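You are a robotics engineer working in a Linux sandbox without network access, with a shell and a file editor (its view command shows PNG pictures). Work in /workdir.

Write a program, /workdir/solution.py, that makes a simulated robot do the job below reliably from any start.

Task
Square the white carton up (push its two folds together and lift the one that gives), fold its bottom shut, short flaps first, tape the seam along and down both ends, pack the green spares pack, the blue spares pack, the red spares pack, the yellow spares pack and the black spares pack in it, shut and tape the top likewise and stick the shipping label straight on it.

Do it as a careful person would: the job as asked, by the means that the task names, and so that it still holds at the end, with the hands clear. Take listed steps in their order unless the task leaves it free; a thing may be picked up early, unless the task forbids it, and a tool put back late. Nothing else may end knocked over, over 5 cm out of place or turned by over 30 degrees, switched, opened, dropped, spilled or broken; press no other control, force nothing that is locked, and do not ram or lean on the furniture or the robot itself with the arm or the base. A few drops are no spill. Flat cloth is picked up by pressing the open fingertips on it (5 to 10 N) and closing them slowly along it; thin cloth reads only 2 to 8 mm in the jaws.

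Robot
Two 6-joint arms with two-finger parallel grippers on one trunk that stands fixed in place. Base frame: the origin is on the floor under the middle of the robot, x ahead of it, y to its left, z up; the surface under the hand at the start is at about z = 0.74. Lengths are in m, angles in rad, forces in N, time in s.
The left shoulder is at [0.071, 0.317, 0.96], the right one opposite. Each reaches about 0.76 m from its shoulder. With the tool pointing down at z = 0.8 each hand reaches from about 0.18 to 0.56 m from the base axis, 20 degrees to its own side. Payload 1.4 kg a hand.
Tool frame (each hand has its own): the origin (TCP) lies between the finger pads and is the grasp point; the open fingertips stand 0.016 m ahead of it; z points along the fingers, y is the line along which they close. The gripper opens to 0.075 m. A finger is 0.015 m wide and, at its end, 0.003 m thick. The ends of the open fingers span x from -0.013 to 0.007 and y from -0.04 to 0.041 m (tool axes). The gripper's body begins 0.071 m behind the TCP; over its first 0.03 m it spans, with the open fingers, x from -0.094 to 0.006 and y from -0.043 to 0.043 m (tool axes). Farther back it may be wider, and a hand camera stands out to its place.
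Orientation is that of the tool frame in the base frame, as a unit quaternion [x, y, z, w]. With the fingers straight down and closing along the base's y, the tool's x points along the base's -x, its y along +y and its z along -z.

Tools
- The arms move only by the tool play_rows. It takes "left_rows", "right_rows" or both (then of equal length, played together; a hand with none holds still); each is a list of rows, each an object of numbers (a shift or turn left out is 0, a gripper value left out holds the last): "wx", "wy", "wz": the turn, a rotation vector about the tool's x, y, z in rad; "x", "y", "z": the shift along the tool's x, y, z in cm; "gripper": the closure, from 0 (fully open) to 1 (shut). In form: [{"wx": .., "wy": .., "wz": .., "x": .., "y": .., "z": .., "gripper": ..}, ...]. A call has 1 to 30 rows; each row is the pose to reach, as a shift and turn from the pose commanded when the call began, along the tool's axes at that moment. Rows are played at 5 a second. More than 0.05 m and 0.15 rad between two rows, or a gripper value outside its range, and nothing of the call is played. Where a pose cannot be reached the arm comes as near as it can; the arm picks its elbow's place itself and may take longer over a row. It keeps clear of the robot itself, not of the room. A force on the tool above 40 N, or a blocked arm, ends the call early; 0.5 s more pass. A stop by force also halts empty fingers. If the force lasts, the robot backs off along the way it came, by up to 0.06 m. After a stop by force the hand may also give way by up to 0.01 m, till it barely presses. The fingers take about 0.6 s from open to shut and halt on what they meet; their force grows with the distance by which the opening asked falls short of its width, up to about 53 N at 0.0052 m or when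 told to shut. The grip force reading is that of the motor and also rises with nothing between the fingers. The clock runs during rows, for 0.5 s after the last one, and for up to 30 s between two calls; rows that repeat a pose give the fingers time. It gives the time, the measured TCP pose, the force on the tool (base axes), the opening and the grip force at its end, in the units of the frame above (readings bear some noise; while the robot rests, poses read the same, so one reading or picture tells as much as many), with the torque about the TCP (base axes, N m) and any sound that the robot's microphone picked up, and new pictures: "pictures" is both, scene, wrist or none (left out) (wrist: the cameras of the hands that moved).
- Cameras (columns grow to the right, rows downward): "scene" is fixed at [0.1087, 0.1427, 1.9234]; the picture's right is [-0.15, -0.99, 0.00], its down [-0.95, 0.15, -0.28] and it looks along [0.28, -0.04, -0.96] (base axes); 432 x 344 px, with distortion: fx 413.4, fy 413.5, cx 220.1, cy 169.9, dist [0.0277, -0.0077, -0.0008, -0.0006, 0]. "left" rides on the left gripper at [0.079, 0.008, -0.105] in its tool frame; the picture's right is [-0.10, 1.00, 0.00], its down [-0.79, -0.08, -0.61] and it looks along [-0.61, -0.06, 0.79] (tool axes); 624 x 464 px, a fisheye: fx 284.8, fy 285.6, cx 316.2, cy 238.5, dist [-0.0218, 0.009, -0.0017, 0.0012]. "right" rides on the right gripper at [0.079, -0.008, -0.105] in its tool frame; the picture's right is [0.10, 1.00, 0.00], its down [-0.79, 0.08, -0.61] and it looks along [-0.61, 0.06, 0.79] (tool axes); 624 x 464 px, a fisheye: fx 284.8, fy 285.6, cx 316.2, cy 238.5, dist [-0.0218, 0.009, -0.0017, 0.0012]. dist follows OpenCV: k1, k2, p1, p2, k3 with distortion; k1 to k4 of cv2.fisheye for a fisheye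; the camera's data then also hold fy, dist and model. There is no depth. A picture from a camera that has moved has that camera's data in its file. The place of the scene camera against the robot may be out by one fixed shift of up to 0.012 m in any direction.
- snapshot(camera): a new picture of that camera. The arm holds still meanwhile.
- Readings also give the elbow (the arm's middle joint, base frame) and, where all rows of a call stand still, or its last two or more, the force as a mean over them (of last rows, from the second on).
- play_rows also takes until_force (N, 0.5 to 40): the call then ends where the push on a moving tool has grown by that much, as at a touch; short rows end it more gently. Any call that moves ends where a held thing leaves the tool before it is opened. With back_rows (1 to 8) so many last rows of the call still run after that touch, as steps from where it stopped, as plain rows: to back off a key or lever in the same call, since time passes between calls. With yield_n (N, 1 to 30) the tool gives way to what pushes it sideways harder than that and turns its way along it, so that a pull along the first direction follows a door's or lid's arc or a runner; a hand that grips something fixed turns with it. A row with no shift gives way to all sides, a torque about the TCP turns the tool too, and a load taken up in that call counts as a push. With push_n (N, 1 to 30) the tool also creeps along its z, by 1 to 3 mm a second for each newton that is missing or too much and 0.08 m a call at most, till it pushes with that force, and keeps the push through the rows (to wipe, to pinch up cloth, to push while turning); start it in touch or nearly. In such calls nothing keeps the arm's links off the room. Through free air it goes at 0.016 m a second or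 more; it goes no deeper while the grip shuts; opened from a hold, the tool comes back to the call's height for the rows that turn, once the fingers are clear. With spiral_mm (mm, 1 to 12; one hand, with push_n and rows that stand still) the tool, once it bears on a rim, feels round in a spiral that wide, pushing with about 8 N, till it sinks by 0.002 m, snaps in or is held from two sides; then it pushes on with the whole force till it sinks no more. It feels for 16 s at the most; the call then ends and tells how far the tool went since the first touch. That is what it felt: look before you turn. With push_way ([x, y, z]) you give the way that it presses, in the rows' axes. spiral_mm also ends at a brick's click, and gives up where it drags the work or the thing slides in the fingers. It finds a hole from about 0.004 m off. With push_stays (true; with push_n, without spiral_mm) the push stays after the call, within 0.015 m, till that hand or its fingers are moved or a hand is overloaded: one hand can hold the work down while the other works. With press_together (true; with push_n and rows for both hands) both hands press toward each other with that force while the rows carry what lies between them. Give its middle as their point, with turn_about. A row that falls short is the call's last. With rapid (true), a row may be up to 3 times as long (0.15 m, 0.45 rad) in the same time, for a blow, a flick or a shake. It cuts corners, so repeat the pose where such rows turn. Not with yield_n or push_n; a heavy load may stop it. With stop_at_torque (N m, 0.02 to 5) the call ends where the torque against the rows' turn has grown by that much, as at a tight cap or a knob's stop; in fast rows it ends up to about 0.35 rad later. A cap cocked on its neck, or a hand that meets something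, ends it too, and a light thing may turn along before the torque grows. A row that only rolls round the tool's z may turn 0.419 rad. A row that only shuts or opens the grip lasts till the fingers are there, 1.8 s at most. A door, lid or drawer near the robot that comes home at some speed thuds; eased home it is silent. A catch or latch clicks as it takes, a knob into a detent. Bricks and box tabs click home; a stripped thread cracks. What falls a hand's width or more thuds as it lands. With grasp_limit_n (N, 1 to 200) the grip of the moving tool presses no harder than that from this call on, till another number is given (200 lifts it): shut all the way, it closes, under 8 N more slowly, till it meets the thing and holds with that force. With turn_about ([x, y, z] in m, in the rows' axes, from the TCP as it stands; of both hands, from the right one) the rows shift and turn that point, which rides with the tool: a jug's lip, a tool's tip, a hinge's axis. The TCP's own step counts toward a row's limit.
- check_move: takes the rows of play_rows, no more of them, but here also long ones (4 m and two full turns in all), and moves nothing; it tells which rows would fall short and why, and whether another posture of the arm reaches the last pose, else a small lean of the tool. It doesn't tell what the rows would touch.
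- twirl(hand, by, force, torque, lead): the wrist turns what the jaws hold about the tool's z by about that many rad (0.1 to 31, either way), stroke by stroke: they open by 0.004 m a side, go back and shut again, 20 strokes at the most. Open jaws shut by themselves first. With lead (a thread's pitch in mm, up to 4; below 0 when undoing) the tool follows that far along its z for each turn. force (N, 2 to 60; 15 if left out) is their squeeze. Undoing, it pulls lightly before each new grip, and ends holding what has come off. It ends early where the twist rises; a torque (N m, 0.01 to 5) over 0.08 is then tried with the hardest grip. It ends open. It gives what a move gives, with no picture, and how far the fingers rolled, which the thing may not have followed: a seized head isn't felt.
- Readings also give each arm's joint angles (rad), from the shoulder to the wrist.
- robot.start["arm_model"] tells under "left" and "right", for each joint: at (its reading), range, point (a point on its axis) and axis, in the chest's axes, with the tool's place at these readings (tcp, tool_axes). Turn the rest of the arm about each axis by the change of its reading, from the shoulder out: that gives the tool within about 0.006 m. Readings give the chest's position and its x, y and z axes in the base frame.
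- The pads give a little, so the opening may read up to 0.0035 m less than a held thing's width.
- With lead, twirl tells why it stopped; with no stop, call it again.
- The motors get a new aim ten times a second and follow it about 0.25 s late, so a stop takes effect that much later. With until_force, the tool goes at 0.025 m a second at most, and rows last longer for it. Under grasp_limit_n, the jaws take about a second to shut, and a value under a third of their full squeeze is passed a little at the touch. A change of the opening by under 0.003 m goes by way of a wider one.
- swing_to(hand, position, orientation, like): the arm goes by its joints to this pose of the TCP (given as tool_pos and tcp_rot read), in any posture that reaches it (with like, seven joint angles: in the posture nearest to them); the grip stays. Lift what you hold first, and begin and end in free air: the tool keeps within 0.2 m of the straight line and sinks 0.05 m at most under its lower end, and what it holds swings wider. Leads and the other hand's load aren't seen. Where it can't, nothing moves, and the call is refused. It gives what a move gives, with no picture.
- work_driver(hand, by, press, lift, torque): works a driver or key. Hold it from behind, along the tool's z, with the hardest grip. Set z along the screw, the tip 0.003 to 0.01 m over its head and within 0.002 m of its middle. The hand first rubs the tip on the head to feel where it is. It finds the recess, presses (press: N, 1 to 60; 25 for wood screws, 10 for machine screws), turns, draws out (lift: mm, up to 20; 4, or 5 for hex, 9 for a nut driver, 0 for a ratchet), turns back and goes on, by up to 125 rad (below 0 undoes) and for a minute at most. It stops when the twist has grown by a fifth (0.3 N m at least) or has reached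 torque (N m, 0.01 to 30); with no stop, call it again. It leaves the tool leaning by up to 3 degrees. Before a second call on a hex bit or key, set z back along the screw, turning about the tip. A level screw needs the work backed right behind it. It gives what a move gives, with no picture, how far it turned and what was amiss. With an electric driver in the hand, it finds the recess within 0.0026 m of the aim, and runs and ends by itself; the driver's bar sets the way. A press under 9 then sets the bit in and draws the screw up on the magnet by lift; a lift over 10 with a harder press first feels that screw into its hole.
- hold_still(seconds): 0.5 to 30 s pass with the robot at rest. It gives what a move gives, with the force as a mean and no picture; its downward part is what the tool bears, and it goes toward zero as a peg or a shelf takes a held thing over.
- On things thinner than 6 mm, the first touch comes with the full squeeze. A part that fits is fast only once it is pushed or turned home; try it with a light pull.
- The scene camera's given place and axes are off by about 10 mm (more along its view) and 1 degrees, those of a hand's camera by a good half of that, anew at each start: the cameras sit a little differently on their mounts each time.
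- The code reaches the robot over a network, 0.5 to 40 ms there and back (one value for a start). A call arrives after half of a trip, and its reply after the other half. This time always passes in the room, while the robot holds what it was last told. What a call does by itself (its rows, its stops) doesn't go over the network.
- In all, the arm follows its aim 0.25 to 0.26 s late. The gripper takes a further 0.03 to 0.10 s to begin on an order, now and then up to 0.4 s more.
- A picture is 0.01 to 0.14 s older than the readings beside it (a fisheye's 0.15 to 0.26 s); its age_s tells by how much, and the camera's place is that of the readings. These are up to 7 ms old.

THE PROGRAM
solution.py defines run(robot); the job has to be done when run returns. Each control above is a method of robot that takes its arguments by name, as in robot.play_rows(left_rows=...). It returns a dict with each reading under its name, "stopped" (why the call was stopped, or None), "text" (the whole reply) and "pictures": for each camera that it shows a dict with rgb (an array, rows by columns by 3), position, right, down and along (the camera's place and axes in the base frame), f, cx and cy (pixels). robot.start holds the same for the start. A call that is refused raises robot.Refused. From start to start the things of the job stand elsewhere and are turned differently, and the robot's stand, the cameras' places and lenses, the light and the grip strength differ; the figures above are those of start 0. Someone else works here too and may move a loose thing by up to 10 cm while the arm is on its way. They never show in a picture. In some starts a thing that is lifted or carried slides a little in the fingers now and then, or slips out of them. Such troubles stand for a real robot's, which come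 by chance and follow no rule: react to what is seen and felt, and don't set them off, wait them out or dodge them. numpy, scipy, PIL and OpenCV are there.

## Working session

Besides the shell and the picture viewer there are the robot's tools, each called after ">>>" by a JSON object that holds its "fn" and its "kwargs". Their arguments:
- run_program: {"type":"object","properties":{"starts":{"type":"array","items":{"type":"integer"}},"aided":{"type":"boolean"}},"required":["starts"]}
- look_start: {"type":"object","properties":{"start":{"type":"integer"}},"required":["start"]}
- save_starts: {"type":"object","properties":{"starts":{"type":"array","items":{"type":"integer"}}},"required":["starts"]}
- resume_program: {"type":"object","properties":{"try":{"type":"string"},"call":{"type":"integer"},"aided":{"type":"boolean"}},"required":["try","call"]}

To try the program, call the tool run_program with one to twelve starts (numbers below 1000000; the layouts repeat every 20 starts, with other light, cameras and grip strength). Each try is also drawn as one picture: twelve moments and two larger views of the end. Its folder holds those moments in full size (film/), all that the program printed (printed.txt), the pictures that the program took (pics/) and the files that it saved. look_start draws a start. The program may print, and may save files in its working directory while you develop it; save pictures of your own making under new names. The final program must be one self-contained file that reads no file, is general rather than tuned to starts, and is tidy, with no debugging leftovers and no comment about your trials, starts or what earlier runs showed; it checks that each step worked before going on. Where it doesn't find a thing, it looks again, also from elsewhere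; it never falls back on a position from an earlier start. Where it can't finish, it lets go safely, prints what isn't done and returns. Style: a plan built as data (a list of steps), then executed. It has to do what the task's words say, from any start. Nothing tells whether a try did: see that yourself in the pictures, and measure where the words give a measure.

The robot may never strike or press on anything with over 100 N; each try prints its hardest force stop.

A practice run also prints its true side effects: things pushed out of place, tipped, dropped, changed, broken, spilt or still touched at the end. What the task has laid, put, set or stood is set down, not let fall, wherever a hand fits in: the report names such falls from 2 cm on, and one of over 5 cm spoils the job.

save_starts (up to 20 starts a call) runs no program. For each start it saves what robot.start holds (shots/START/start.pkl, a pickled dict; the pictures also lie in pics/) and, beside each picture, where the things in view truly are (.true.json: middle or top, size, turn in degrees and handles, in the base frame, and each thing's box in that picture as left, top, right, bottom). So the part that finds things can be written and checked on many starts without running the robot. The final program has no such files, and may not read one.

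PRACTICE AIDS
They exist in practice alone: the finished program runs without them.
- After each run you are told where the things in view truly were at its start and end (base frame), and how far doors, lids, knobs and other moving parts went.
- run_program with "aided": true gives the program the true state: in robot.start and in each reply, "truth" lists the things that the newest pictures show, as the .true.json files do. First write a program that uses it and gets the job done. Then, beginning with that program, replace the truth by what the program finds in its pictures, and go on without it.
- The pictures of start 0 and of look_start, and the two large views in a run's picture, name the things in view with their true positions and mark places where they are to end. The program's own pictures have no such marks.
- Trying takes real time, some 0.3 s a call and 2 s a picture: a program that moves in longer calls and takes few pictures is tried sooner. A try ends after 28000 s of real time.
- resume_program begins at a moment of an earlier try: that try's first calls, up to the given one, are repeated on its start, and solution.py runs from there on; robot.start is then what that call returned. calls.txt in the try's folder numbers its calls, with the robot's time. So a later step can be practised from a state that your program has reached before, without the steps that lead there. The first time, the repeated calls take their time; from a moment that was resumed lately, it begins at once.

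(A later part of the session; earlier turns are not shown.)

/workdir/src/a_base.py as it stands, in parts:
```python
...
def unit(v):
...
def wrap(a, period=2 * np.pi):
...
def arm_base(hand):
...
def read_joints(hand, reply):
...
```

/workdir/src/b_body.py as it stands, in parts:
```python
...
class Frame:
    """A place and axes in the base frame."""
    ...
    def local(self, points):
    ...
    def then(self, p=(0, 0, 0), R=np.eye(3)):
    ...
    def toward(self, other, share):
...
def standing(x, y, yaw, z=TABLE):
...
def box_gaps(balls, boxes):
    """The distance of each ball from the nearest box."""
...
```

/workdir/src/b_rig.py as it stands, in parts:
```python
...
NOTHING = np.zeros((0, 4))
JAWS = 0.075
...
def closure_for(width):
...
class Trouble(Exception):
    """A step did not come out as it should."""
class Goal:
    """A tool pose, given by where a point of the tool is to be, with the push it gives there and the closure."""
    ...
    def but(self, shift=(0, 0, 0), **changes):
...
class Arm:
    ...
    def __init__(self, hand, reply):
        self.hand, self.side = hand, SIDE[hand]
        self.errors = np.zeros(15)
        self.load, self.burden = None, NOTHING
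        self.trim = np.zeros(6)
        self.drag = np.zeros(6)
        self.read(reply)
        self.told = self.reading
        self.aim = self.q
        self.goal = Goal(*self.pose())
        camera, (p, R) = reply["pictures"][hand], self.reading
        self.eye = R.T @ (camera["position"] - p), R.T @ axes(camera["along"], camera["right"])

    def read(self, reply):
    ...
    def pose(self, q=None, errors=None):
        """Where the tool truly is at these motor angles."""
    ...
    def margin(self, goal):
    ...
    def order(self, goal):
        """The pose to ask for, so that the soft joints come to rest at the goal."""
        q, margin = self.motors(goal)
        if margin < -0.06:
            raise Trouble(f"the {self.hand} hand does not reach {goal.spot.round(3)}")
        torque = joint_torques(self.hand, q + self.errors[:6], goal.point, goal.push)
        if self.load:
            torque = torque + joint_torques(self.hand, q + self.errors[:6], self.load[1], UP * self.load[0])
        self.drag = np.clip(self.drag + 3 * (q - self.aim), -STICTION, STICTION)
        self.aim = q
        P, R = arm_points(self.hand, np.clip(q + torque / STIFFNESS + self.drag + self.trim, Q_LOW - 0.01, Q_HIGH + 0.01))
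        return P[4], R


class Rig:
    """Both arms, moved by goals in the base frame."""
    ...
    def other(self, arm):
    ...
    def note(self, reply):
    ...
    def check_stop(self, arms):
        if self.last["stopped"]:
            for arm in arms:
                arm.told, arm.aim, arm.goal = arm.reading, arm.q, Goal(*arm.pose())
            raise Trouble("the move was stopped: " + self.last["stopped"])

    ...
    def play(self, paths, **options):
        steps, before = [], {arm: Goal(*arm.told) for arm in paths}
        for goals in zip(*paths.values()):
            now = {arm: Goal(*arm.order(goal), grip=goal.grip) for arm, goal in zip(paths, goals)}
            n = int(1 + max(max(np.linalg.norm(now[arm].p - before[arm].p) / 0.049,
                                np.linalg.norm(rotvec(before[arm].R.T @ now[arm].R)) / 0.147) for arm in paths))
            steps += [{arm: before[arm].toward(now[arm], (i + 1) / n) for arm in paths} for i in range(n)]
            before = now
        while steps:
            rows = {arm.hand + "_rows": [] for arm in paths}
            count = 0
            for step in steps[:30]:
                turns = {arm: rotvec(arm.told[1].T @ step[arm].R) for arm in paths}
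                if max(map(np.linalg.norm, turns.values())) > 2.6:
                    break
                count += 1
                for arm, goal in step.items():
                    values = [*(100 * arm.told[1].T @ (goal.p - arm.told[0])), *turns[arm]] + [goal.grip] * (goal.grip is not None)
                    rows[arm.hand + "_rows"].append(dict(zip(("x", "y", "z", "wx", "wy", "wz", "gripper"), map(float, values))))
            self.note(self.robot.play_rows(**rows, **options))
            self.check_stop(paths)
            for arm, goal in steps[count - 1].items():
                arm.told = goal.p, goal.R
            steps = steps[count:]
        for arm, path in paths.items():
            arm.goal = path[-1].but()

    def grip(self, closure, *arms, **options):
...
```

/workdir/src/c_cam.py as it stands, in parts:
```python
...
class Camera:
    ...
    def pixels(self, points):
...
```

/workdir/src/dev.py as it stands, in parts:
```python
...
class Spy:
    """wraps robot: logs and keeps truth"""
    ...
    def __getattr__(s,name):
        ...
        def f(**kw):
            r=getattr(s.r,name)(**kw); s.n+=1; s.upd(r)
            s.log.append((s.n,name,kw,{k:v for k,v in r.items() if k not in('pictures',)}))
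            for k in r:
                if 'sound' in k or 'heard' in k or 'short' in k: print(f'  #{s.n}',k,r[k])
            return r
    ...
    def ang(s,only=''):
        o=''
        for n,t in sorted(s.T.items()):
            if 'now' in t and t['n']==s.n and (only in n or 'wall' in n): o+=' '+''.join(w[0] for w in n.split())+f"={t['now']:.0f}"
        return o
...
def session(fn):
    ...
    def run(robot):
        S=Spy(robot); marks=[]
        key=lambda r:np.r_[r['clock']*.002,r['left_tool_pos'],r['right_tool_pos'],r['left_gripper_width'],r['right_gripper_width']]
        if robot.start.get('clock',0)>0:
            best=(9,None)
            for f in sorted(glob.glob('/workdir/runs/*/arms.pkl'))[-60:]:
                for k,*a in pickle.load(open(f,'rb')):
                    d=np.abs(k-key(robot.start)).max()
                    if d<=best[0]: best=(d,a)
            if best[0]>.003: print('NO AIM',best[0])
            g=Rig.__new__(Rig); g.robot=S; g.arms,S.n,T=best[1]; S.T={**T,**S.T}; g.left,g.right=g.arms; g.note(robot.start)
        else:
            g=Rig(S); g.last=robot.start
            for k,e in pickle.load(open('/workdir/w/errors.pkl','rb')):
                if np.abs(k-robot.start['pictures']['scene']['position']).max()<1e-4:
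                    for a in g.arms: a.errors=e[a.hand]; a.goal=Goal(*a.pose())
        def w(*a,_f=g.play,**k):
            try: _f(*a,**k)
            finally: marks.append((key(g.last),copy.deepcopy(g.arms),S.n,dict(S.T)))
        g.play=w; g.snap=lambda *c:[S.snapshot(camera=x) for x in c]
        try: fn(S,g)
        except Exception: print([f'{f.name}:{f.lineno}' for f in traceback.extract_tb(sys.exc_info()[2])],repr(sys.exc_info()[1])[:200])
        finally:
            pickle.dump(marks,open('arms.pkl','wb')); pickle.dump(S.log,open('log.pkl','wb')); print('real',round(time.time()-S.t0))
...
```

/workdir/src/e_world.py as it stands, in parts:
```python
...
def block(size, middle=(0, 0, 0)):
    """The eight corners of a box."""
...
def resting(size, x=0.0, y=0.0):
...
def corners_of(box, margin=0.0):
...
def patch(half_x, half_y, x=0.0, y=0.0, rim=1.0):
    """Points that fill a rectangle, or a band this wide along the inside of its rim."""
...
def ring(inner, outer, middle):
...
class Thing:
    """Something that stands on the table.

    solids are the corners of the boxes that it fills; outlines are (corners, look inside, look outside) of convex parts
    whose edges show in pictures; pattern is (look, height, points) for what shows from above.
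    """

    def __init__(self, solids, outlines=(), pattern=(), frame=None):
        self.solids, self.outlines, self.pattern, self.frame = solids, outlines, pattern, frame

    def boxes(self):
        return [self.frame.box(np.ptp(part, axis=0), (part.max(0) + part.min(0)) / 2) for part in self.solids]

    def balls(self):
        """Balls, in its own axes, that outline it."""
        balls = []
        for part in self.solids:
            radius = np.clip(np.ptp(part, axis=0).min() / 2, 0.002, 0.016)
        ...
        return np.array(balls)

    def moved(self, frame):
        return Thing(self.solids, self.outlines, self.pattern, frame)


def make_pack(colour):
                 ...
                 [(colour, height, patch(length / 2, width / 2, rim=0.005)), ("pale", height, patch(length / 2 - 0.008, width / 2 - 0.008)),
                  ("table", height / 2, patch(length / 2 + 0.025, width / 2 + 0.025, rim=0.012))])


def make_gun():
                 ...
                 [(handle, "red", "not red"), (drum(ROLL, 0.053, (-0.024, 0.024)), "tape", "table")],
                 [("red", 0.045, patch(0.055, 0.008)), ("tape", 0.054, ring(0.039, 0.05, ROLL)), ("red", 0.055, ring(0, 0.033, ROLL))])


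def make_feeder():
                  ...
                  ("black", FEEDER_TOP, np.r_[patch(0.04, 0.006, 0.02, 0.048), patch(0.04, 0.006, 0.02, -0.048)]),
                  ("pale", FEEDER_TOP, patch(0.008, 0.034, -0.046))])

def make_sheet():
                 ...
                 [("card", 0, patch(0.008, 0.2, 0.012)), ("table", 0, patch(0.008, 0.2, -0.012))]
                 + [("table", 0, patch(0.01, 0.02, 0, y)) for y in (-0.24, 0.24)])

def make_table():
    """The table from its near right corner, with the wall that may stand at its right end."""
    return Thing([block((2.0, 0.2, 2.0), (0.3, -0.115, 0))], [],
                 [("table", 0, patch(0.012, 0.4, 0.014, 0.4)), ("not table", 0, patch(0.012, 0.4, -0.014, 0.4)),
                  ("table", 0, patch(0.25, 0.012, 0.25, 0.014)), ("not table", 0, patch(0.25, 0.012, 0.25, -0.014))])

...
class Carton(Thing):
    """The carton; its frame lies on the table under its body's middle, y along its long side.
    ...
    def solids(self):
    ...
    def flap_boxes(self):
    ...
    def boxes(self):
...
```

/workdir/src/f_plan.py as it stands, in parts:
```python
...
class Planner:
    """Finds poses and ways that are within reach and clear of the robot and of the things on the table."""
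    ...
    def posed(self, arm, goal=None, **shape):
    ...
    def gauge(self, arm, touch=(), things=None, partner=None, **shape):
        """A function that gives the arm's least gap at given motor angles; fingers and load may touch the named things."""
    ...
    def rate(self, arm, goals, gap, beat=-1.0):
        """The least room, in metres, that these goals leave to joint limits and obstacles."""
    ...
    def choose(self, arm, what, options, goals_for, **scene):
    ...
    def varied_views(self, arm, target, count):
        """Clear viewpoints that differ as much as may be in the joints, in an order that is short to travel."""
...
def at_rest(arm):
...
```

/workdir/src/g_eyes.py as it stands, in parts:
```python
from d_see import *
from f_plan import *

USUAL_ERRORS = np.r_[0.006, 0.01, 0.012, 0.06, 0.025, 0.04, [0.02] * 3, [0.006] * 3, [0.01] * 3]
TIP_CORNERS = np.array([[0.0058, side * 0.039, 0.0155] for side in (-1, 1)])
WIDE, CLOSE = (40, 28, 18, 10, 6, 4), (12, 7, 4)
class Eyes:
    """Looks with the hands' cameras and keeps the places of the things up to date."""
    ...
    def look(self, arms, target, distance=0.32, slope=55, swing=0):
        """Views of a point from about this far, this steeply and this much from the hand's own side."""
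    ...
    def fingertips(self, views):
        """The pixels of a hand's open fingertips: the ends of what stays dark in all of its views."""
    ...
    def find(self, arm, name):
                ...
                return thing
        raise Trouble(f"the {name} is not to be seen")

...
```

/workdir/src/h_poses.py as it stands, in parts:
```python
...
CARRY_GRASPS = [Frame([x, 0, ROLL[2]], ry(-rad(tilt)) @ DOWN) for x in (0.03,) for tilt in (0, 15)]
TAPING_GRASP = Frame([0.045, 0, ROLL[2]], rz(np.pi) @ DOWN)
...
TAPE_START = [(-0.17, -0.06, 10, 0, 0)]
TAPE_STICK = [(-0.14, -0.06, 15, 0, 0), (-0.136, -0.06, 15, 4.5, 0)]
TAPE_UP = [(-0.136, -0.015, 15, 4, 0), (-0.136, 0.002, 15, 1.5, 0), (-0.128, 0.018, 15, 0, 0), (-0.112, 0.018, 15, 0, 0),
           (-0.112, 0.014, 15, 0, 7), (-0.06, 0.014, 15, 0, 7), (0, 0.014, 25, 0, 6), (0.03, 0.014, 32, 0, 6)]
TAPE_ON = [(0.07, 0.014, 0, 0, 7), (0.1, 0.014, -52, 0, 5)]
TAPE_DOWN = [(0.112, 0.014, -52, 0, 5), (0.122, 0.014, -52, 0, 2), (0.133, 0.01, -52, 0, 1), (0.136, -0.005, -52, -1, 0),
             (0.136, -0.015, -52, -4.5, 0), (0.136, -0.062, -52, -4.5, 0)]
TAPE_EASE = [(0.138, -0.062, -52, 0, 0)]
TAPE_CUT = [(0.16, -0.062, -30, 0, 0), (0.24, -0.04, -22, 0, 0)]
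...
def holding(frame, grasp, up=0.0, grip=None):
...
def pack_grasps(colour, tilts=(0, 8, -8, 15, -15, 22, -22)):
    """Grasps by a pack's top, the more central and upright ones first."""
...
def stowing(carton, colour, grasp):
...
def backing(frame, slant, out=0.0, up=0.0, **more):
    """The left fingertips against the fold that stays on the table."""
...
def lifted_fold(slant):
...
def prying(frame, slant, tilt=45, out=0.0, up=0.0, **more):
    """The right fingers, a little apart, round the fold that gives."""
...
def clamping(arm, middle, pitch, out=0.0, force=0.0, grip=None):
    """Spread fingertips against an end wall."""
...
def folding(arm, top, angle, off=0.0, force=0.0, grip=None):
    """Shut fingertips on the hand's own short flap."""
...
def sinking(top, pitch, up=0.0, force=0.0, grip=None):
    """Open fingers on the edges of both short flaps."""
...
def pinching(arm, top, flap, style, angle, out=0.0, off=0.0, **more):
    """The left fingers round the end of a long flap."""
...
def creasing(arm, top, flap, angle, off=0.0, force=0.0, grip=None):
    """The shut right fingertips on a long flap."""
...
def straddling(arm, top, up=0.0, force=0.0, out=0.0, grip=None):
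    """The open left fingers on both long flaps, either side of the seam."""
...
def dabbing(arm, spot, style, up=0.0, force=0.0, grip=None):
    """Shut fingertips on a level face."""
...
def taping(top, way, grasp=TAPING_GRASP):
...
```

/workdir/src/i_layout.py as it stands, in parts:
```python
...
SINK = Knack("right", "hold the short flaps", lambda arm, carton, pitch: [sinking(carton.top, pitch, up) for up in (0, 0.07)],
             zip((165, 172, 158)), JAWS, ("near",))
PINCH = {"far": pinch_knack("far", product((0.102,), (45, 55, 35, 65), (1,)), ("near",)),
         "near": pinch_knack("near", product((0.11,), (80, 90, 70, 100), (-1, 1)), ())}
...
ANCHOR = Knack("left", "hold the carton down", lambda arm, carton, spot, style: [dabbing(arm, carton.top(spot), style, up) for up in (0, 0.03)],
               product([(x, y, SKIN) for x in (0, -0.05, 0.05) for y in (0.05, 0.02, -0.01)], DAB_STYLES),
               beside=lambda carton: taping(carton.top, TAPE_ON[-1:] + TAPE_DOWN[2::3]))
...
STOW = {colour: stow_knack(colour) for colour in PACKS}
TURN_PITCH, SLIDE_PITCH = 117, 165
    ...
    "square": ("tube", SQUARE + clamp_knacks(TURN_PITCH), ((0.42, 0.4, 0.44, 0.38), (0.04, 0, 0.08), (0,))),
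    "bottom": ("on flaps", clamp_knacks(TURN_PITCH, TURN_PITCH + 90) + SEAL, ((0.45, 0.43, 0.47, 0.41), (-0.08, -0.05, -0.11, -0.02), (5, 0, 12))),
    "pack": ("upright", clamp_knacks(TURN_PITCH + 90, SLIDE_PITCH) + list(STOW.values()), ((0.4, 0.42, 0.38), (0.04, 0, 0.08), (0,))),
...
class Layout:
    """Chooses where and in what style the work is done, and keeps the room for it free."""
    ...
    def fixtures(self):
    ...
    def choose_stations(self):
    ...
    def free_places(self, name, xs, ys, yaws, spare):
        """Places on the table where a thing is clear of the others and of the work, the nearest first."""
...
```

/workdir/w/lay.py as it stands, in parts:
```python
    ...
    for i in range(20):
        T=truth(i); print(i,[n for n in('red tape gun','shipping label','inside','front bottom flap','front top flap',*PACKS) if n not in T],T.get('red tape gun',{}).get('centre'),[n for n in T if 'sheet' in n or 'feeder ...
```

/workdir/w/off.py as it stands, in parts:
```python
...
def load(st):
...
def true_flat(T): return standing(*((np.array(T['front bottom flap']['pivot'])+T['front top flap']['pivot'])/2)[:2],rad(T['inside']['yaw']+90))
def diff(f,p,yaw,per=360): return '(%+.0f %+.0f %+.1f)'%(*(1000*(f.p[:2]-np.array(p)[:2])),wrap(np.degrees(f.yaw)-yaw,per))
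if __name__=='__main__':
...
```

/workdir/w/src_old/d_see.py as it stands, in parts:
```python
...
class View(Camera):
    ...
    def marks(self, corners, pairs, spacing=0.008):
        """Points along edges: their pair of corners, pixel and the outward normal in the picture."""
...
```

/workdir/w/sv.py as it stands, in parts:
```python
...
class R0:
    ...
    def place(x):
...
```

```bash
cd /workdir && python3 - <<'EOF'
def sub(p,*pairs):
    s=open(p).read()
    for a,b in zip(pairs[::2],pairs[1::2]):
        assert s.count(a)==1,(p,a,s.count(a))
        s=s.replace(a,b)
    open(p,'w').write(s)
open('/workdir/w/ed.py','w').write('''def sub(p,*pairs):
    p='/workdir/src/'+p+'.py' if '/' not in p else p
    s=open(p).read()
    for a,b in zip(pairs[::2],pairs[1::2]):
        if '...' in a and a not in s:
            h,t=a.split('...'); assert s.count(h)==1,(p,h,s.count(h)); i=s.index(h); j=s.index(t,i+len(h))+len(t) if t else len(s); s=s[:i]+b+s[j:]
        else:
            assert s.count(a)==1,(p,a,s.count(a)); s=s.replace(a,b)
    open(p,'w').write(s)
''')
import sys; sys.path.insert(0,'/workdir/w')
from ed import sub
sub('e_world',
'''    whose edges show in pictures; pattern is (look, height, points) for what shows from above.
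''','''    whose edges show in pictures; pattern is (look, height, points) for what shows from above, at one of its yaws (degrees).
    A thing that gets carried has a width in the jaws, and a weight that acts at its middle.
''',
'''    def __init__(self, solids, outlines=(), pattern=(), frame=None):
        self.solids, self.outlines, self.pattern, self.frame = solids, outlines, pattern, frame
''','''    def __init__(self, solids, outlines=(), pattern=(), yaws=(), width=0.0, weight=0.0, frame=None):
        self.solids, self.outlines, self.pattern, self.yaws = solids, outlines, pattern, yaws
        self.width, self.weight, self.frame = width, weight, frame

    @property
    def centre(self):
        return np.vstack(self.solids).mean(0)
''',
'return Thing(self.solids, self.outlines, self.pattern, frame)','return Thing(self.solids, self.outlines, frame=frame)',
'''width / 2 + 0.025, rim=0.012))])''','''width / 2 + 0.025, rim=0.012))], range(0, 180, 8), width, 0.7)''',
'''ring(0, 0.033, ROLL))])''','''ring(0, 0.033, ROLL))],
                 range(0, 360, 8), 0.023, 3.8)''',
'''patch(0.008, 0.034, -0.046))])''','''patch(0.008, 0.034, -0.046))], range(-72, 73, 6))''',
'''for y in (-0.24, 0.24)])''','''for y in (-0.24, 0.24)], range(-21, 22, 3))''',
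'''patch(0.25, 0.012, 0.25, -0.014))])''','''patch(0.25, 0.012, 0.25, -0.014))], range(-4, 5, 2))''',
'''(0.3, -0.115, 0))], [],''','''(0.3, -0.1, 0))], [],''')
sub('d_see',
'''    def hide(self, corners):...astype(np.int32)), 0)
''','''    def cover(self, *bodies):
        """A mask of the pixels that convex bodies, given by their corners, cover."""
        mask = np.zeros_like(self.clear)
        for corners in bodies:
            points = np.linspace(corners[:, None], corners, 9).reshape(-1, 3)
            sight = (points - self.p) @ self.R
            points = points[sight[:, 2] > 0.1 * np.linalg.norm(sight, axis=1)]
            if len(points) > 2:
                cv2.fillConvexPoly(mask, cv2.convexHull(self.pixels(points).astype(np.int32)), 1)
        return mask

    def hide(self, *bodies):
        self.clear &= ~self.cover(*bodies)
''')
sub('b_rig',
'''        self.told = self.reading
''','''        self.told = None
''',
'''        self.trim = np.zeros(6)
''','',
' + self.drag + self.trim',' + self.drag',
'arm.told, arm.aim, arm.goal = arm.reading, arm.q','arm.told, arm.aim, arm.goal = None, arm.q',
'''        steps, before = [], {''','''        for arm in paths:
            if arm.told is None:
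                self.swing(arm, arm.goal.but(UP * 0.003))
        steps, before = [], {''')
sub('a_base','def read_joints...s * a[6]])\n\n\n','')
sub('g_eyes','    def spot(self, thing...','''    def spot(self, thing, views, low, high, yaws=None):
        """Place a thing where the views show it within an area; tells whether they do."""
        match, frame = search(views, thing.pattern, low, high, rad(thing.yaws if yaws is None else yaws))
        seen = thing.moved(frame)
        if match < 0.48 or thing.outlines and fit(views, [seen], CLOSE)[0] < 8:
            return False
        thing.frame = seen.frame
        return True

    def find(self, arm, name):
        """Look for a thing round its last place, from one side after another."""
        thing = self.things[name]
        for distance, slope, swing, within in ((0.28, 65, 0, 0.13), (0.38, 60, 40, 0.25), (0.4, 55, -30, 0.4)):
            views = self.look([arm], thing.frame(thing.centre), distance, slope, swing)
            if self.spot(thing, views, thing.frame.p[:2] - within, thing.frame.p[:2] + within):
                return
        raise Trouble(f"the {name} is not to be seen")

    def confirm(self, arm, name):
        """See from where the hand is that a thing is still there, and exactly where."""
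        thing = self.things[name]
        if not self.spot(thing, [self.view(arm)], thing.frame.p[:2] - 0.015, thing.frame.p[:2] + 0.015, np.degrees(thing.frame.yaw) + np.arange(-12, 13, 4)):
            self.find(arm, name)
            raise Trouble(f"the {name} was not where it had been")

    def misfit(self, views):
        """How much of the views contradicts the carton's supposed shape: table seen in it, and card seen beside it."""
        filled = [corners_of(box, 0.012) for name, thing in self.things.items() if name != "table" for box in thing.boxes()]
        table_top = self.things["table"].frame(block([*(TABLE_SIZE - 0.08), 0], [*TABLE_SIZE / 2, 0]))
        carton, wrong, area = self.things["carton"], 0, 1
        for view in views:
            inside = view.cover(carton.frame(carton.solids[0])) & view.clear
            beside = view.cover(table_top) & view.cover(carton.frame(resting((0.5, 0.7, 0.3)))) & ~view.cover(*filled) & view.clear
            wrong += np.sum(inside & (view.maps["table"] > 127)) + np.sum(beside & (view.maps["card"] > 127))
            area += np.sum(inside)
        return wrong / area

    def match_carton(self, views, shifts=((0, 0),)):
        """Fit the carton to the views, from its last place or places round it; tells whether it matches them."""
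        carton = self.things["carton"]
        last = carton.frame
        for shift in shifts:
            carton.frame = last.then([*shift, 0])
            for reaches in (WIDE, CLOSE):
                masked = [copy(view) for view in views]
                for view in masked:
                    view.clear = view.clear & ~view.cover(*(corners_of(box, 0.008) for box in carton.flap_boxes() if abs(box[2, 2]) > 0.1))
                matches = fit(masked, [carton], reaches)[0]
            if matches >= 15 * len(views) and self.misfit(views) < 0.06:
                return True
        carton.frame = last
        return False

    def find_carton(self, arms=None, others=()):
        """Look at the carton from one side after another, till it is found as supposed or as one of the others; gives the views."""
        supposed = self.things["carton"]
        round_about = sorted(product((0, -0.07, 0.07), repeat=2), key=np.linalg.norm)
        for distance, slope, swing in ((0.36, 50, 15), (0.42, 55, 35), (0.42, 60, -10)):
            views = self.look(arms or self.rig.arms, supposed.frame(supposed.centre), distance, slope, swing)
            for shifts, carton in product((round_about[:1], round_about[1:]), (supposed, *others)):
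                self.things["carton"] = carton
                if self.match_carton(views, shifts):
                    return views
            self.things["carton"] = supposed
        raise Trouble(f"the carton is not to be seen as it should be ({supposed.stance})")

    def confirm_carton(self, *arms):
        """See from where the hands are that the carton is still there."""
        if self.misfit([self.view(arm) for arm in arms]) > 0.06:
            raise Trouble("the carton was not where it had been")
''','from f_plan import *\n','from f_plan import *\nfrom copy import copy\n')
EOF
cat > src/j_job.py <<'EOF'
from g_eyes import *
from i_layout import *

HOVER, LIFT = 0.075, 0.035


class Job:
    """What the steps work with: the arms, the eyes, what is known of the table, and picking and placing."""

    def __init__(self, robot):
        self.rig, self.things = Rig(robot), {}
        self.left, self.right = self.arms = self.rig.arms
        self.planner = Planner(self.rig, self.things)
        self.eyes, self.layout = Eyes(self.planner), Layout(self.planner)
        self.held, self.homes = {}, {}
        self.seam_held = False

    @property
    def carton(self):
        return self.things["carton"]

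    def move(self, goals, **pace):
        self.rig.move(goals, **pace)

    def go(self, goals, **scene):
        self.planner.go(goals, **scene)

    def rest(self, *arms):
        goals = {arm: at_rest(arm) for arm in arms if not np.allclose(arm.goal.p, at_rest(arm).p)}
        if goals:
            self.go(goals)

    def check_reached(self, what, within, *arms):
        if any(np.linalg.norm(arm.where(arm.goal.point) - arm.goal.spot) > within for arm in arms):
            raise Trouble(what)

    def check_grip(self, arm, name, width):
        if abs(arm.width + 0.001 - width) > 0.005:
            raise Trouble(f"the {name} is not in the {arm.hand} hand")

    def usable(self, arm, name, frame, grasps, room=0.008):
        """The grasps in which the hand can take or leave a thing at a place."""
        thing = self.things[name]
        others = {other: self.things[other] for other in self.things if other != name}
        gap = self.planner.gauge(arm, [name], others, (), width=min(thing.width + 0.024, JAWS))
        return (grasp for grasp in grasps if self.planner.rate(arm, [holding(frame, grasp, up) for up in (0, HOVER)], gap, room) > room)

    def take(self, arm, name, grasp):
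        thing = self.things[name]
        self.go({arm: holding(thing.frame, grasp, HOVER, closure_for(thing.width + 0.024))}, rest=2)
        self.eyes.confirm(arm, name)
        self.move({arm: [holding(thing.frame, grasp, up) for up in (LIFT, 0)]}, speed=0.08)
        self.rig.grip(1, arm)
        self.check_grip(arm, name, thing.width)
        self.homes.setdefault(name, thing.frame)
        self.held[arm] = name, self.things.pop(name), grasp
        balls = thing.balls()
        arm.load, arm.burden = (thing.weight, grasp.local(thing.centre)), np.c_[grasp.local(balls[:, :3]), balls[:, 3]]
        self.move({arm: holding(thing.frame, grasp, LIFT)}, speed=0.08)
        self.check_grip(arm, name, thing.width)

    def part_with(self, arm, frame):
        name, thing, _ = self.held.pop(arm)
        self.things[name], thing.frame = thing, frame
        arm.load, arm.burden = None, NOTHING

    def put(self, arm, frame=None):
        """Set down what the hand holds, at a place or where it was taken."""
        _, thing, grasp = self.held[arm]
        frame = frame or thing.frame
        self.go({arm: holding(frame, grasp, LIFT)}, speed=0.16)
        self.move({arm: holding(frame, grasp)}, speed=0.05)
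        self.part_with(arm, frame)
        self.rig.grip(closure_for(thing.width + 0.024), arm)
        self.move({arm: holding(frame, grasp, HOVER)}, speed=0.1)

    def carry(self, arm, name, places, grasps):
        """Carry a thing to the first of these places that can be reached with it; tells whether there is one."""
        grasps = list(self.usable(arm, name, self.things[name].frame, grasps))
        for frame in places if grasps else ():
            for grasp in self.usable(arm, name, frame, grasps):
                self.rest(self.rig.other(arm))
                self.take(arm, name, grasp)
                self.put(arm, frame)
                return True
        return False

    def let_go(self):
        """Back off whatever the hands touch, set down what they hold and go to rest."""
        self.seam_held = False
        for arm in self.arms:
            if arm in self.held and abs(arm.width - self.held[arm][1].width) > 0.006:
                grasp, (p, R) = self.held[arm][2], arm.pose()
                fallen = Frame(p, R @ grasp.R.T).then(-grasp.p)
                self.part_with(arm, standing(*fallen.p[:2], fallen.yaw))
            if arm not in self.held and self.planner.gauge(arm)(arm.q) < 0.01:
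                self.move({arm: Goal(*arm.pose(), grip=closure_for(arm.width + 0.008))}, rest=2)
                ways = [UP * 0.04 * up - arm.goal.R[:, 2] * 0.04 * back + Y * 0.04 * arm.side * out for up, back, out in product((1, 0), repeat=3)]
                way, = self.planner.best(arm, zip(ways), lambda way: [arm.goal.but(way)])[1]
                self.move({arm: arm.goal.but(way)}, speed=0.05)
        for arm in list(self.held):
            self.rest(self.rig.other(arm))
            self.put(arm)
        self.rest(*self.arms)
EOF
cat > src/k_table.py <<'EOF'
from j_job import *

# What is looked for at first: by which hand, and between which corners.
SOUGHT = {"table": ("right", (0.08, -0.75), (0.38, -0.35)), "sheet": ("left", (0.48, -0.3), (0.9, 0.45)),
          "feeder": ("right", (0.22, -0.68), (0.82, -0.05)), "gun": ("right", (0.12, -0.58), (0.6, 0)),
          **dict.fromkeys(PACKS, ("left", (0.12, -0.1), (0.85, 0.78)))}


def calibrate(job):
    """Find the flat carton, and from many views of it how the arms and their cameras are off."""
    job.things["unseen"] = UNSEEN
    job.rest(*job.arms)
    for y, swing in ((0.05, 20), (0.15, 0), (-0.05, 40)):
        views = job.eyes.look(job.arms, np.array([0.42, y, TABLE]), 0.42, 55, swing)
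        match, frame = max((search([view], FLAT_PATTERN, (0.17, -0.25), (0.62, 0.35), rad(range(-42, 43, 6))) for view in views), key=lambda found: found[0])
        if match > 0.6:
            break
    else:
        raise Trouble("the flat carton is not to be seen")
    carton, views = Carton(frame.then(-Y * FLAT_MIDDLE)), []
    for arm in job.arms:
        job.rest(job.rig.other(arm))
        for goal in job.planner.varied_views(arm, frame(Y * 0.04 * arm.side), 7):
            job.go({arm: goal}, rest=2)
            views.append(job.eyes.view(arm))
    if job.eyes.calibrate(views, [carton], WIDE)[0] < 60 * len(views):
        raise Trouble("the views of the flat carton do not agree")
    job.things["carton"], job.first_views = carton, views


def survey(job):
    """Find everything else on the table."""
    makers = {"table": make_table, "sheet": make_sheet, "feeder": make_feeder, "gun": make_gun}
    views, found = list(job.first_views), {}
    for arm, (x, y) in product(job.arms[::-1], ((0.55, 0.3), (0.4, 0.45))):
        job.rest(job.rig.other(arm))
        views += job.eyes.look([arm], np.array([x, y * arm.side, TABLE]), 0.38, 65)
    for name, (hand, low, high) in SOUGHT.items():
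        found[name] = make_pack(name) if name in PACKS else makers[name]()
        targets = list(product((0.7, 0.3), repeat=2))
        while not job.eyes.spot(found[name], views, low, high):
            if not targets:
                raise Trouble(f"the {name} is not to be seen")
            arm = getattr(job, hand)
            job.rest(job.rig.other(arm))
            views += job.eyes.look([arm], np.r_[low + np.subtract(high, low) * targets.pop(), TABLE], 0.38, 60)
    job.things.update(found)
    del job.things["unseen"]
    job.layout.choose_stations()


def park_gun(job):
    """Lay the tape gun aside, turned so that it can be taken up for taping."""
    arm = job.right
    for spare in (0.03, 0.012):
        places = job.layout.free_places("gun", np.arange(0.18, 0.62, 0.025), np.arange(-0.6, -0.1, 0.025), range(-180, 180, 15), spare)
        if job.carry(arm, "gun", (frame for frame in places if any(job.usable(arm, "gun", frame, [TAPING_GRASP], 0.015))), CARRY_GRASPS):
            return
    raise Trouble("there is no place to lay the tape gun aside")


def stowing_grasps(job, colour, carton):
    """The grasps in which a pack goes to its berth, the roomiest first."""
    arm, knack, walls = job.left, STOW[colour], Carton(carton.frame, "upright")
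    walls.hollow = True
    gap = job.planner.gauge(arm, ["carton"], {**job.layout.fixtures(), "carton": walls}, (), **knack.shape)
    rated = [(job.planner.rate(arm, knack.keys(arm, carton, grasp), gap, 0.005), grasp) for grasp, in knack.styles]
    return [grasp for room, grasp in sorted(rated, key=lambda pair: -min(pair[0], 0.012)) if room > 0.005]


def draw_near(job, colour):
    """Slide a pack that cannot be grasped where it lies toward the robot, under the fingertips."""
    arm, pack = job.left, job.things[colour]
    job.eyes.find(arm, colour)
    others, balls = [box for name, thing in job.things.items() if name != colour for box in thing.boxes()], pack.balls()
    spot, frame = pack.frame(UP * PACKS[colour][2]), pack.frame
    homeward = unit((arm_base(arm.hand) - spot) * [1, 1, 0])

    def worth(shift):
        gap = min(box_gaps(Frame(frame.p + shift * share, frame.R).balls(balls), others).min() for share in np.linspace(0.2, 1, 5))
        graspable = any(job.usable(arm, colour, Frame(frame.p + shift, frame.R), pack_grasps(colour, FAR_TILTS), 0.02))
        return min(gap, 0.015), graspable, shift @ homeward - np.linalg.norm(shift) * (1.5 if graspable else 0)

    shift = max((rz(rad(bearing)) @ homeward * length for bearing in range(-60, 61, 15) for length in (0.04, 0.07, 0.1, 0.14)), key=worth)
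    styles = sorted(product(range(20, 81, 10), (0,), (0, 90, -90)), key=lambda style: style[0] + abs(style[2]) / 4)
    style = job.planner.choose(arm, f"reach the {colour} pack", styles, lambda *style: [dabbing(arm, spot + shift * k, style, up) for k in (0, 1) for up in (0, 0.04)],
                               touch=[colour], width=0.015)
    job.go({arm: dabbing(arm, spot, style, 0.04, grip=0.8)})
    job.move({arm: [dabbing(arm, spot, style), dabbing(arm, spot, style, 0, 5), dabbing(arm, spot + shift, style, 0, 5),
                    dabbing(arm, spot + shift, style), dabbing(arm, spot + shift, style, 0.04)]}, speed=0.05)
    pack.frame = Frame(frame.p + shift, frame.R)
    job.eyes.find(arm, colour)


def pack_is_ready(job, colour, grasps):
    pack = job.things[colour]
    return job.layout.spare(pack) > 0.02 and any(job.usable(job.left, colour, pack.frame, grasps, 0.012))


def lay_ready(job, colour, carton):
    """Bring a pack to where it is out of the way and can be taken up for packing."""
    arm, grasps = job.left, stowing_grasps(job, colour, carton)
    for _ in range(4):
        if pack_is_ready(job, colour, grasps):
            return
        places = job.layout.free_places(colour, np.arange(0.2, 0.62, 0.03), np.arange(0.1, 0.72, 0.03), range(0, 180, 30), 0.035)
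        places = (frame for frame in places if any(job.usable(arm, colour, frame, grasps[:4], 0.02)))
        if job.carry(arm, colour, places, pack_grasps(colour, FAR_TILTS)):
            return
        draw_near(job, colour)
    raise Trouble(f"the {colour} pack cannot be laid ready")


def make_room(job):
    for colour in sorted(PACKS, key=lambda colour: np.linalg.norm(job.things[colour].frame.p - arm_base("left"))):
        lay_ready(job, colour, job.layout.stations["pack"])


def stow(job, colour):
    """Set a pack down in the open carton."""
    arm, pack = job.left, job.things[colour]
    job.rest(job.right)
    grasps = stowing_grasps(job, colour, job.carton)
    if not any(job.usable(arm, colour, pack.frame, grasps)):
        lay_ready(job, colour, job.carton)
    grasp = next(job.usable(arm, colour, pack.frame, grasps), None)
    if grasp is None:
        raise Trouble(f"the {colour} pack cannot be taken up for packing")
    job.take(arm, colour, grasp)
    job.eyes.find_carton([job.right])
    job.rest(job.right)
    above, *down = stowing(job.carton, colour, grasp)
    job.go({arm: above}, speed=0.16)
    job.move({arm: down}, speed=0.07)
    job.check_grip(arm, colour, pack.width)
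    job.check_reached(f"the {colour} pack does not go down to its berth", 0.012, arm)
    job.part_with(arm, pack.frame)
    del job.things[colour]
    job.move({arm: arm.goal.but(grip=closure_for(pack.width + 0.008))}, rest=3)
    job.move({arm: above}, speed=0.1)


def return_gun(job):
    if not job.carry(job.right, "gun", [job.homes["gun"]], CARRY_GRASPS):
        raise Trouble("the tape gun's place cannot be reached")
    job.eyes.confirm(job.right, "gun")
EOF
cat > src/l_carton.py <<'EOF'
from k_table import *


def square_up(job):
    """Push the folds together till the right one gives, lift it, and bend it past square so that it stays."""
    left, right = job.arms
    frame = job.carton.frame
    job.go({left: backing(frame, 0, 0.008, 0.05, grip=1), right: prying(frame, 2, out=0.025, up=0.05, grip=0.72)}, rest=2)
    job.eyes.confirm_carton(left, right)
    job.move({left: backing(frame, 0, 0.008), right: prying(frame, 2, out=0.025, up=0.006)}, speed=0.05)
    job.move({left: backing(frame, 0, push=[0, -2, -4]), right: prying(frame, 2, up=0.006, push=[0, 2, 0])}, speed=0.03)

    def squeeze(place, slant, force, up=0.0):
        push = unit([0, 0.12, 0.004] - lifted_fold(slant)) * force
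        job.move({left: backing(place, slant, 0, up, push=[0, -push[1], 0 if up else -3]), right: prying(place, slant, push=push)}, speed=0.05)

    for slant, force in ((8, 14), (15, 16), (25, 14), (40, 9), (60, 6)):
        squeeze(frame, slant, force)
    squeeze(frame, 65, 4, 0.004)
    frame = job.layout.stations["square"].frame
    job.things["carton"] = Carton(frame, "tube", 92)
    squeeze(frame, 80, 4, 0.004)
    squeeze(frame, 95, 4, 0.004)
    job.move({right: prying(frame, 100, 35, push=[0, 2, -8])}, speed=0.05)
    job.move({left: [backing(frame, 95, 0.05, 0.05), backing(frame, 60, 0.2, 0.14)]})
    job.move({right: [prying(frame, slant, 85 - slant / 2, push=[0, 2, -8]) for slant in (115, 129)]}, speed=0.06)
    release = [prying(frame, slant, min(45, 95 - slant / 2), 0.015, 0.02) for slant in (130, 115, 105, 95, 85, 75, 65)]
    job.move({right: release + [prying(frame, 65, 45, 0.06, 0.04)]}, speed=0.04)
    job.eyes.find_carton()


def clamp(job, pitch):
    middle = job.carton.middle
    job.go({arm: clamping(arm, middle, pitch, 0.04, grip=0.2) for arm in job.arms}, rest=2)
    job.eyes.confirm_carton(*job.arms)
    job.move({arm: [clamping(arm, middle, pitch), clamping(arm, middle, pitch, 0, 7)] for arm in job.arms}, speed=0.04)


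def unclamp(job, carton, pitch):
    job.things["carton"] = carton
    job.move({arm: [clamping(arm, carton.middle, pitch, 0, 7), clamping(arm, carton.middle, pitch, 0.04)] for arm in job.arms}, speed=0.04)
    job.eyes.find_carton()


def tip_over(job, stance, station):
    """Lift the carton between both hands and give it a quarter turn forward."""
    start, end = job.carton, Carton(job.layout.stations[station].frame, stance)
    corners = start.middle.local(start.frame(start.solids[0]))
    clamp(job, TURN_PITCH)
    way = []
    for share in np.linspace(0, 1, 7):
        height = 0.015 - (corners @ ry(share * np.pi / 2)[2]).min()
        way.append((start.frame.toward(end.frame, share).then(UP * height), TURN_PITCH + 90 * share))
    job.move({arm: [clamping(arm, middle, pitch, 0, 7) for middle, pitch in way] for arm in job.arms}, speed=0.1, spin=0.45)
    unclamp(job, end, TURN_PITCH + 90)


def slide(job, station):
    """Slide the carton along the table between both hands."""
    end = copy(job.carton)
    end.frame = job.layout.stations[station].frame
    clamp(job, SLIDE_PITCH)
    job.move({arm: clamping(arm, end.middle, SLIDE_PITCH, 0, 7) for arm in job.arms}, speed=0.07)
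    unclamp(job, end, SLIDE_PITCH)


def fold_short_flaps(job, bend):
    """Bend both short flaps in past level, so that they spring back to about level."""
    top = job.carton.top
    job.go({arm: folding(arm, top, 0, 0.04, grip=1) for arm in job.arms})
    job.move({arm: [folding(arm, top, 0, 0.015)] + [folding(arm, top, angle, 0, 2) for angle in (*range(15, 121, 15), bend)] for arm in job.arms}, speed=0.04)
    job.check_reached("the short flaps do not give", 0.015, *job.arms)
    job.move({arm: [folding(arm, top, angle) for angle in range(115, 39, -15)] + [folding(arm, top, 30, 0.07)] for arm in job.arms}, speed=0.04)
    job.carton.flaps.update(left=SPRING * bend, right=SPRING * bend)
    job.eyes.find_carton()


def fold_long_flaps(job):
    """Fold and crease the long flaps, and leave the left hand holding them shut."""
    left, right = job.arms
    carton, top = job.carton, job.carton.top
    pitch, = job.layout.style(SINK)
    for flap, knack in PINCH.items():
        style, rests_at = job.layout.style(knack), carton.flaps[flap]
        pinch = lambda *where, **more: pinching(left, top, flap, style, *where, **more)
        if flap == "far":
            job.go({right: sinking(top, pitch, 0.125, grip=0), left: pinch(rests_at, 0.07, grip=0.3)})
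            job.move({right: [sinking(top, pitch), sinking(top, pitch, 0, 4)]}, speed=0.08)
        else:
            job.go({left: pinch(rests_at, 0.07, grip=0.3)})
        job.move({left: pinch(rests_at)}, speed=0.08)
        job.rig.grip(1, left)
        if left.width < 0.001:
            raise Trouble(f"the {flap} flap is not in the left hand")
        job.move({left: [pinch(angle) for angle in np.linspace(rests_at, 58, 4)[1:]]}, speed=0.05)
        if flap == "far":
            job.move({right: sinking(top, pitch, 0.07)}, speed=0.08)
            job.move({right: creasing(right, top, flap, 80, 0.05, grip=1), left: pinch(58, push=-2 * UP)}, by_joints=True, speed=0.1)
        else:
            job.move({right: creasing(right, top, "far", 90, 0.065)}, speed=0.08)
        job.move({right: creasing(right, top, flap, 80, 0.045), left: pinch(81, push=-2 * UP)}, speed=0.08)
        job.move({right: [creasing(right, top, flap, 80, 0.005), creasing(right, top, flap, 80, 0, 6)]}, speed=0.06)
        job.move({left: pinch(80, 0, 0.003, grip=0.85)}, rest=2)
        job.move({left: pinch(80, 0.05, 0.003)}, speed=0.08)
        job.move({right: creasing(right, top, flap, 90, 0, 12)}, speed=0.05)
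        carton.flaps[flap] = 90
        job.check_reached(f"the {flap} flap does not lie flat", 0.012, right)
    job.move({left: [left.goal.but(top.R @ [0, 0.05, up]) for up in (0.01, 0.07)]})
    job.go({left: straddling(left, top, 0.07, out=0.08, grip=0)})
    job.move({left: straddling(left, top, 0.06)})
    job.move({left: [straddling(left, top, up, force) for up, force in ((0.035, 0), (0.02, 7), (0, 12))]}, speed=0.04)
    job.move({left: straddling(left, top, 0, 22), right: creasing(right, top, "near", 90, 0.04)}, speed=0.05)
    job.check_reached("the long flaps do not stay shut", 0.008, left)
    carton.flaps = dict.fromkeys(FLAP_WAYS, 90)
    job.seam_held = True


def tape_seam(job):
    """Run the tape gun up the right end, along the seam and down the left end, while the left hand holds the carton."""
    left, right = job.arms
    job.eyes.find_carton([right])
    top = job.carton.top
    spot, style = job.layout.style(ANCHOR)
    job.take(right, "gun", TAPING_GRASP)
    job.go({right: taping(top, TAPE_START)[0]}, speed=0.16, rest=2)
    job.move({right: taping(top, TAPE_STICK)}, speed=0.04, rest=3)
    job.move({right: taping(top, TAPE_UP)}, speed=0.03)
    job.move({left: [straddling(left, top, 0.03), straddling(left, top, 0.04, out=0.14)]}, speed=0.08)
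    job.seam_held = False
    swept = np.vstack([job.planner.posed(right, goal) for goal in taping(top, [(0.08, 0.014, lean, 0, 0) for lean in range(30, -61, -15)])])
    waiting = lambda x, y, z: [dabbing(left, np.array([x, y, z]), style, grip=1)]
    job.go({left: waiting(*job.planner.choose(left, "wait", product((0.4, 0.33, 0.26), (0.35, 0.45, 0.55), (1.0, 0.94)), waiting, partner=swept))[0]})
    job.move({right: taping(top, TAPE_ON)}, speed=0.05)
    job.go({left: dabbing(left, top(spot), style, 0.03)})
    job.move({left: [dabbing(left, top(spot), style), dabbing(left, top(spot), style, 0, 18)]}, speed=0.04)
    job.move({right: taping(top, TAPE_DOWN + TAPE_EASE)}, speed=0.02)
    job.move({left: dabbing(left, top(spot), style, 0.03)}, speed=0.04)
    swept = np.vstack([job.planner.posed(right, goal) for goal in taping(top, TAPE_EASE + TAPE_CUT)])
    job.go({left: waiting(*job.planner.choose(left, "wait", product((0.4, 0.33, 0.26), (0.35, 0.45, 0.55), (1.0, 0.94)), waiting, partner=swept))[0]})
    job.move({right: taping(top, TAPE_CUT)}, speed=0.05)
    job.put(right)
    job.eyes.find_carton()
EOF
cat > src/n_run.py <<'EOF'
from l_carton import *

PLAN = [
    ("find the carton", calibrate),
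    ("find the other things", survey),
    ("lay the tape gun ready", park_gun),
    ("move the packs out of the way", make_room),
    ("square the carton up", square_up),
    ("turn the carton bottom up", tip_over, "on flaps", "bottom"),
    ("fold the short bottom flaps", fold_short_flaps, 132),
    ("fold the long bottom flaps", fold_long_flaps),
    ("tape the bottom", tape_seam),
    ("lay the carton on its side", tip_over, "on side", "pack"),
    ("stand the carton on its bottom", tip_over, "upright", "pack"),
    *[(f"pack the {colour} spares pack", stow, colour) for colour in PACKS],
    ("slide the carton to where it is shut", slide, "top"),
    ("fold the short top flaps", fold_short_flaps, 124),
    ("fold the long top flaps", fold_long_flaps),
    ("tape the top", tape_seam),
]
EOF
python3 - <<'EOF'
import sys; sys.path.insert(0,'/workdir/w')
from ed import sub
sub('h_poses','FLOOR = 0.009\n','FAR_TILTS = (0, 15, 30, 45)\nSPRING = 0.61\nFLOOR = 0.009\n')
EOF
cat > src/dev2.py <<'EOF'
"""development runner: runs steps of PLAN with logging, checkpoints for resume"""
from n_run import *
from dev import Spy,sys,time,pickle,glob,os,traceback
import copy as cp, g_eyes, b_rig, io
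def key(r): return np.r_[r['clock']*.0002,r['left_tool_pos'],r['right_tool_pos'],r['left_gripper_width'],r['right_gripper_width']]
def freeze(job):
    r,l,v=job.rig.robot,job.rig.last,job.__dict__.pop('first_views',None); job.rig.robot=job.rig.last=None
    b=pickle.dumps(job); job.rig.robot,job.rig.last,job.first_views=r,l,v; return b
def diff(f,p,yaw,per=360): return '(%+.0f %+.0f %+.1f)'%(*(1000*(f.p[:2]-np.array(p)[:2])),wrap(np.degrees(f.yaw)-yaw,per))
LOG=io.StringIO()
def log(*a): print(*a,file=LOG)
def where(): return next((f'{f.name}:{f.lineno}' for f in traceback.extract_stack()[::-1] if os.path.basename(f.filename)[:2] in('k_','l_','m_','j_') and f.name not in('move','go')),'')
def instrument(S):
    if hasattr(Rig,'_play'): return
    Rig._play,Eyes._misfit,search0,fit0=Rig.play,Eyes.misfit,g_eyes.search,g_eyes.fit
    def play(g,paths,**k):
        try: g._play(paths,**k)
        finally:
            r=g.last; log(f'#{g.robot.n} t={r["clock"]:.0f} {where()}',*[f'{a.hand[0].upper()} e{((a.where(a.goal.point)-a.goal.spot)*1000).round().astype(int)} F{np.round(r[a.hand+"_contact_force"]).astype(int)} w{a.width*1000:.1f} m{a.margin(a.goal):.2f}' for a in paths],r.get('heard',''),r['stopped'] or '')
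    def misfit(e,v): m=e._misfit(v); log(f'   #{e.rig.robot.n} misfit {m:.3f}',e.things['carton'].stance,e.things['carton'].frame.p[:2],'%.1f'%np.degrees(e.things['carton'].frame.yaw)); return m
    def search(*a): r=search0(*a); log('   search %.2f'%r[0],a[1][0][0]); return r
    def fit(v,t,re,*a): r=fit0(v,t,re,*a); (re is CLOSE or len(v)>5) and log('   fit',r,len(v)); return r
    Rig.play,Eyes.misfit,g_eyes.search,g_eyes.fit=play,misfit,search,fit
def state(S,job):
    T=S.T; o=''
    for n,t in job.things.items():
        if n in PACKS and n in T: o+=n[:3]+diff(t.frame,T[n]['centre'],T[n]['yaw'],180)
        if n=='gun' and 'handles' in T.get('red tape gun',{}): o+=' gun'+diff(t.frame,T['red tape gun']['handles'][0],T['red tape gun']['yaw'])
        if n=='feeder' and 'shipping label' in T: o+=' lab'+diff(t.frame,T['shipping label']['centre'],T['shipping label']['yaw']+90)
        if n=='carton' and t.stance in('on flaps','upright') and 'inside' in T: o+=' box'+diff(t.frame,T['inside']['top'],T['inside']['yaw']+90,180)
    return o+' '+' '.join(''.join(w[0] for w in n.split())+f"={t['now']:.0f}" for n,t in sorted(T.items()) if 'now' in t and t['n']>=S.n-3)
def runner(until=99,extra=None,attempts=1,skip=()):
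    def run(robot):
        S=Spy(robot); S.say=log; instrument(S); marks=[]; first=0
        if robot.start.get('clock',0)>0:
            best=(9,None)
            for f in sorted(glob.glob('/workdir/runs/*/job.pkl'))[-40:]:
                for k,*a in pickle.load(open(f,'rb')):
                    d=np.abs(k-key(robot.start)).max()
                    if d<=best[0]: best=(d,a)
            if best[0]>.003: print('NO MATCH',best[0])
            first,b,S.n,T=best[1]; job=pickle.loads(b); S.T={**T,**S.T}; job.rig.robot=S; job.rig.note(robot.start)
            first=[s[0] for s in PLAN].index(first)+1
        else: job=Job(S); job.rig.last=robot.start
        try:
            for i,(what,action,*args) in list(enumerate(PLAN))[first:until]:
                if i in skip: continue
                for k in range(attempts):
                    try: action(job,*args); break
                    except Trouble as e:
                        if k==attempts-1: raise
                        print('TROUBLE',S.n,what,e); log('TROUBLE',e); job.let_go()
                marks.append((key(job.rig.last),what,freeze(job),S.n,dict(S.T)))
                log(f'== {i} {what}',state(S,job)); print(f'{i}#{S.n}',end=' ')
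            if extra: extra(S,job)
        except Exception: print('\n',[f'{f.name}:{f.lineno}' for f in traceback.extract_tb(sys.exc_info()[2])][1:],repr(sys.exc_info()[1])[:200])
        finally:
            pickle.dump(marks,open('job.pkl','wb')); pickle.dump(S.log,open('log.pkl','wb')); open('trace.txt','w').write(LOG.getvalue()); print('t',job.rig.last['clock'],'real',round(time.time()-S.t0))
    return run
EOF
sed -i "s/if 'sound' in k or 'heard' in k or 'short' in k: print(f'  #{s.n}',k,r\[k\])/if 'short' in k: s.__dict__.get('say',print)(f'  #{s.n}',k,r[k])/" src/dev.py
cat > solution.py <<'EOF'
import sys; sys.path.insert(0,'/workdir/src')
from dev2 import *
def touch(S,job):
    print(state(S,job)); f=job.carton.frame; o=[]
    for arm,y,z in((job.left,.06,.0095),(job.right,-.2,.0137)):
        job.rest(job.rig.other(arm))
        job.go({arm:dabbing(arm,f([0,y,z]),(10,0,0),.03,grip=1)})
        job.move({arm:dabbing(arm,f([0,y,z]),(10,0,0),-.008,5)},speed=.03,rest=2); o.append(arm.where()[2]-TABLE)
        job.move({arm:dabbing(arm,f([0,y,z]),(10,0,0),.03)})
    print('z',np.round(o,4))
run=runner(2)
EOF
cd src && python3 -c "import dev2"
```

```text
(no output)
```

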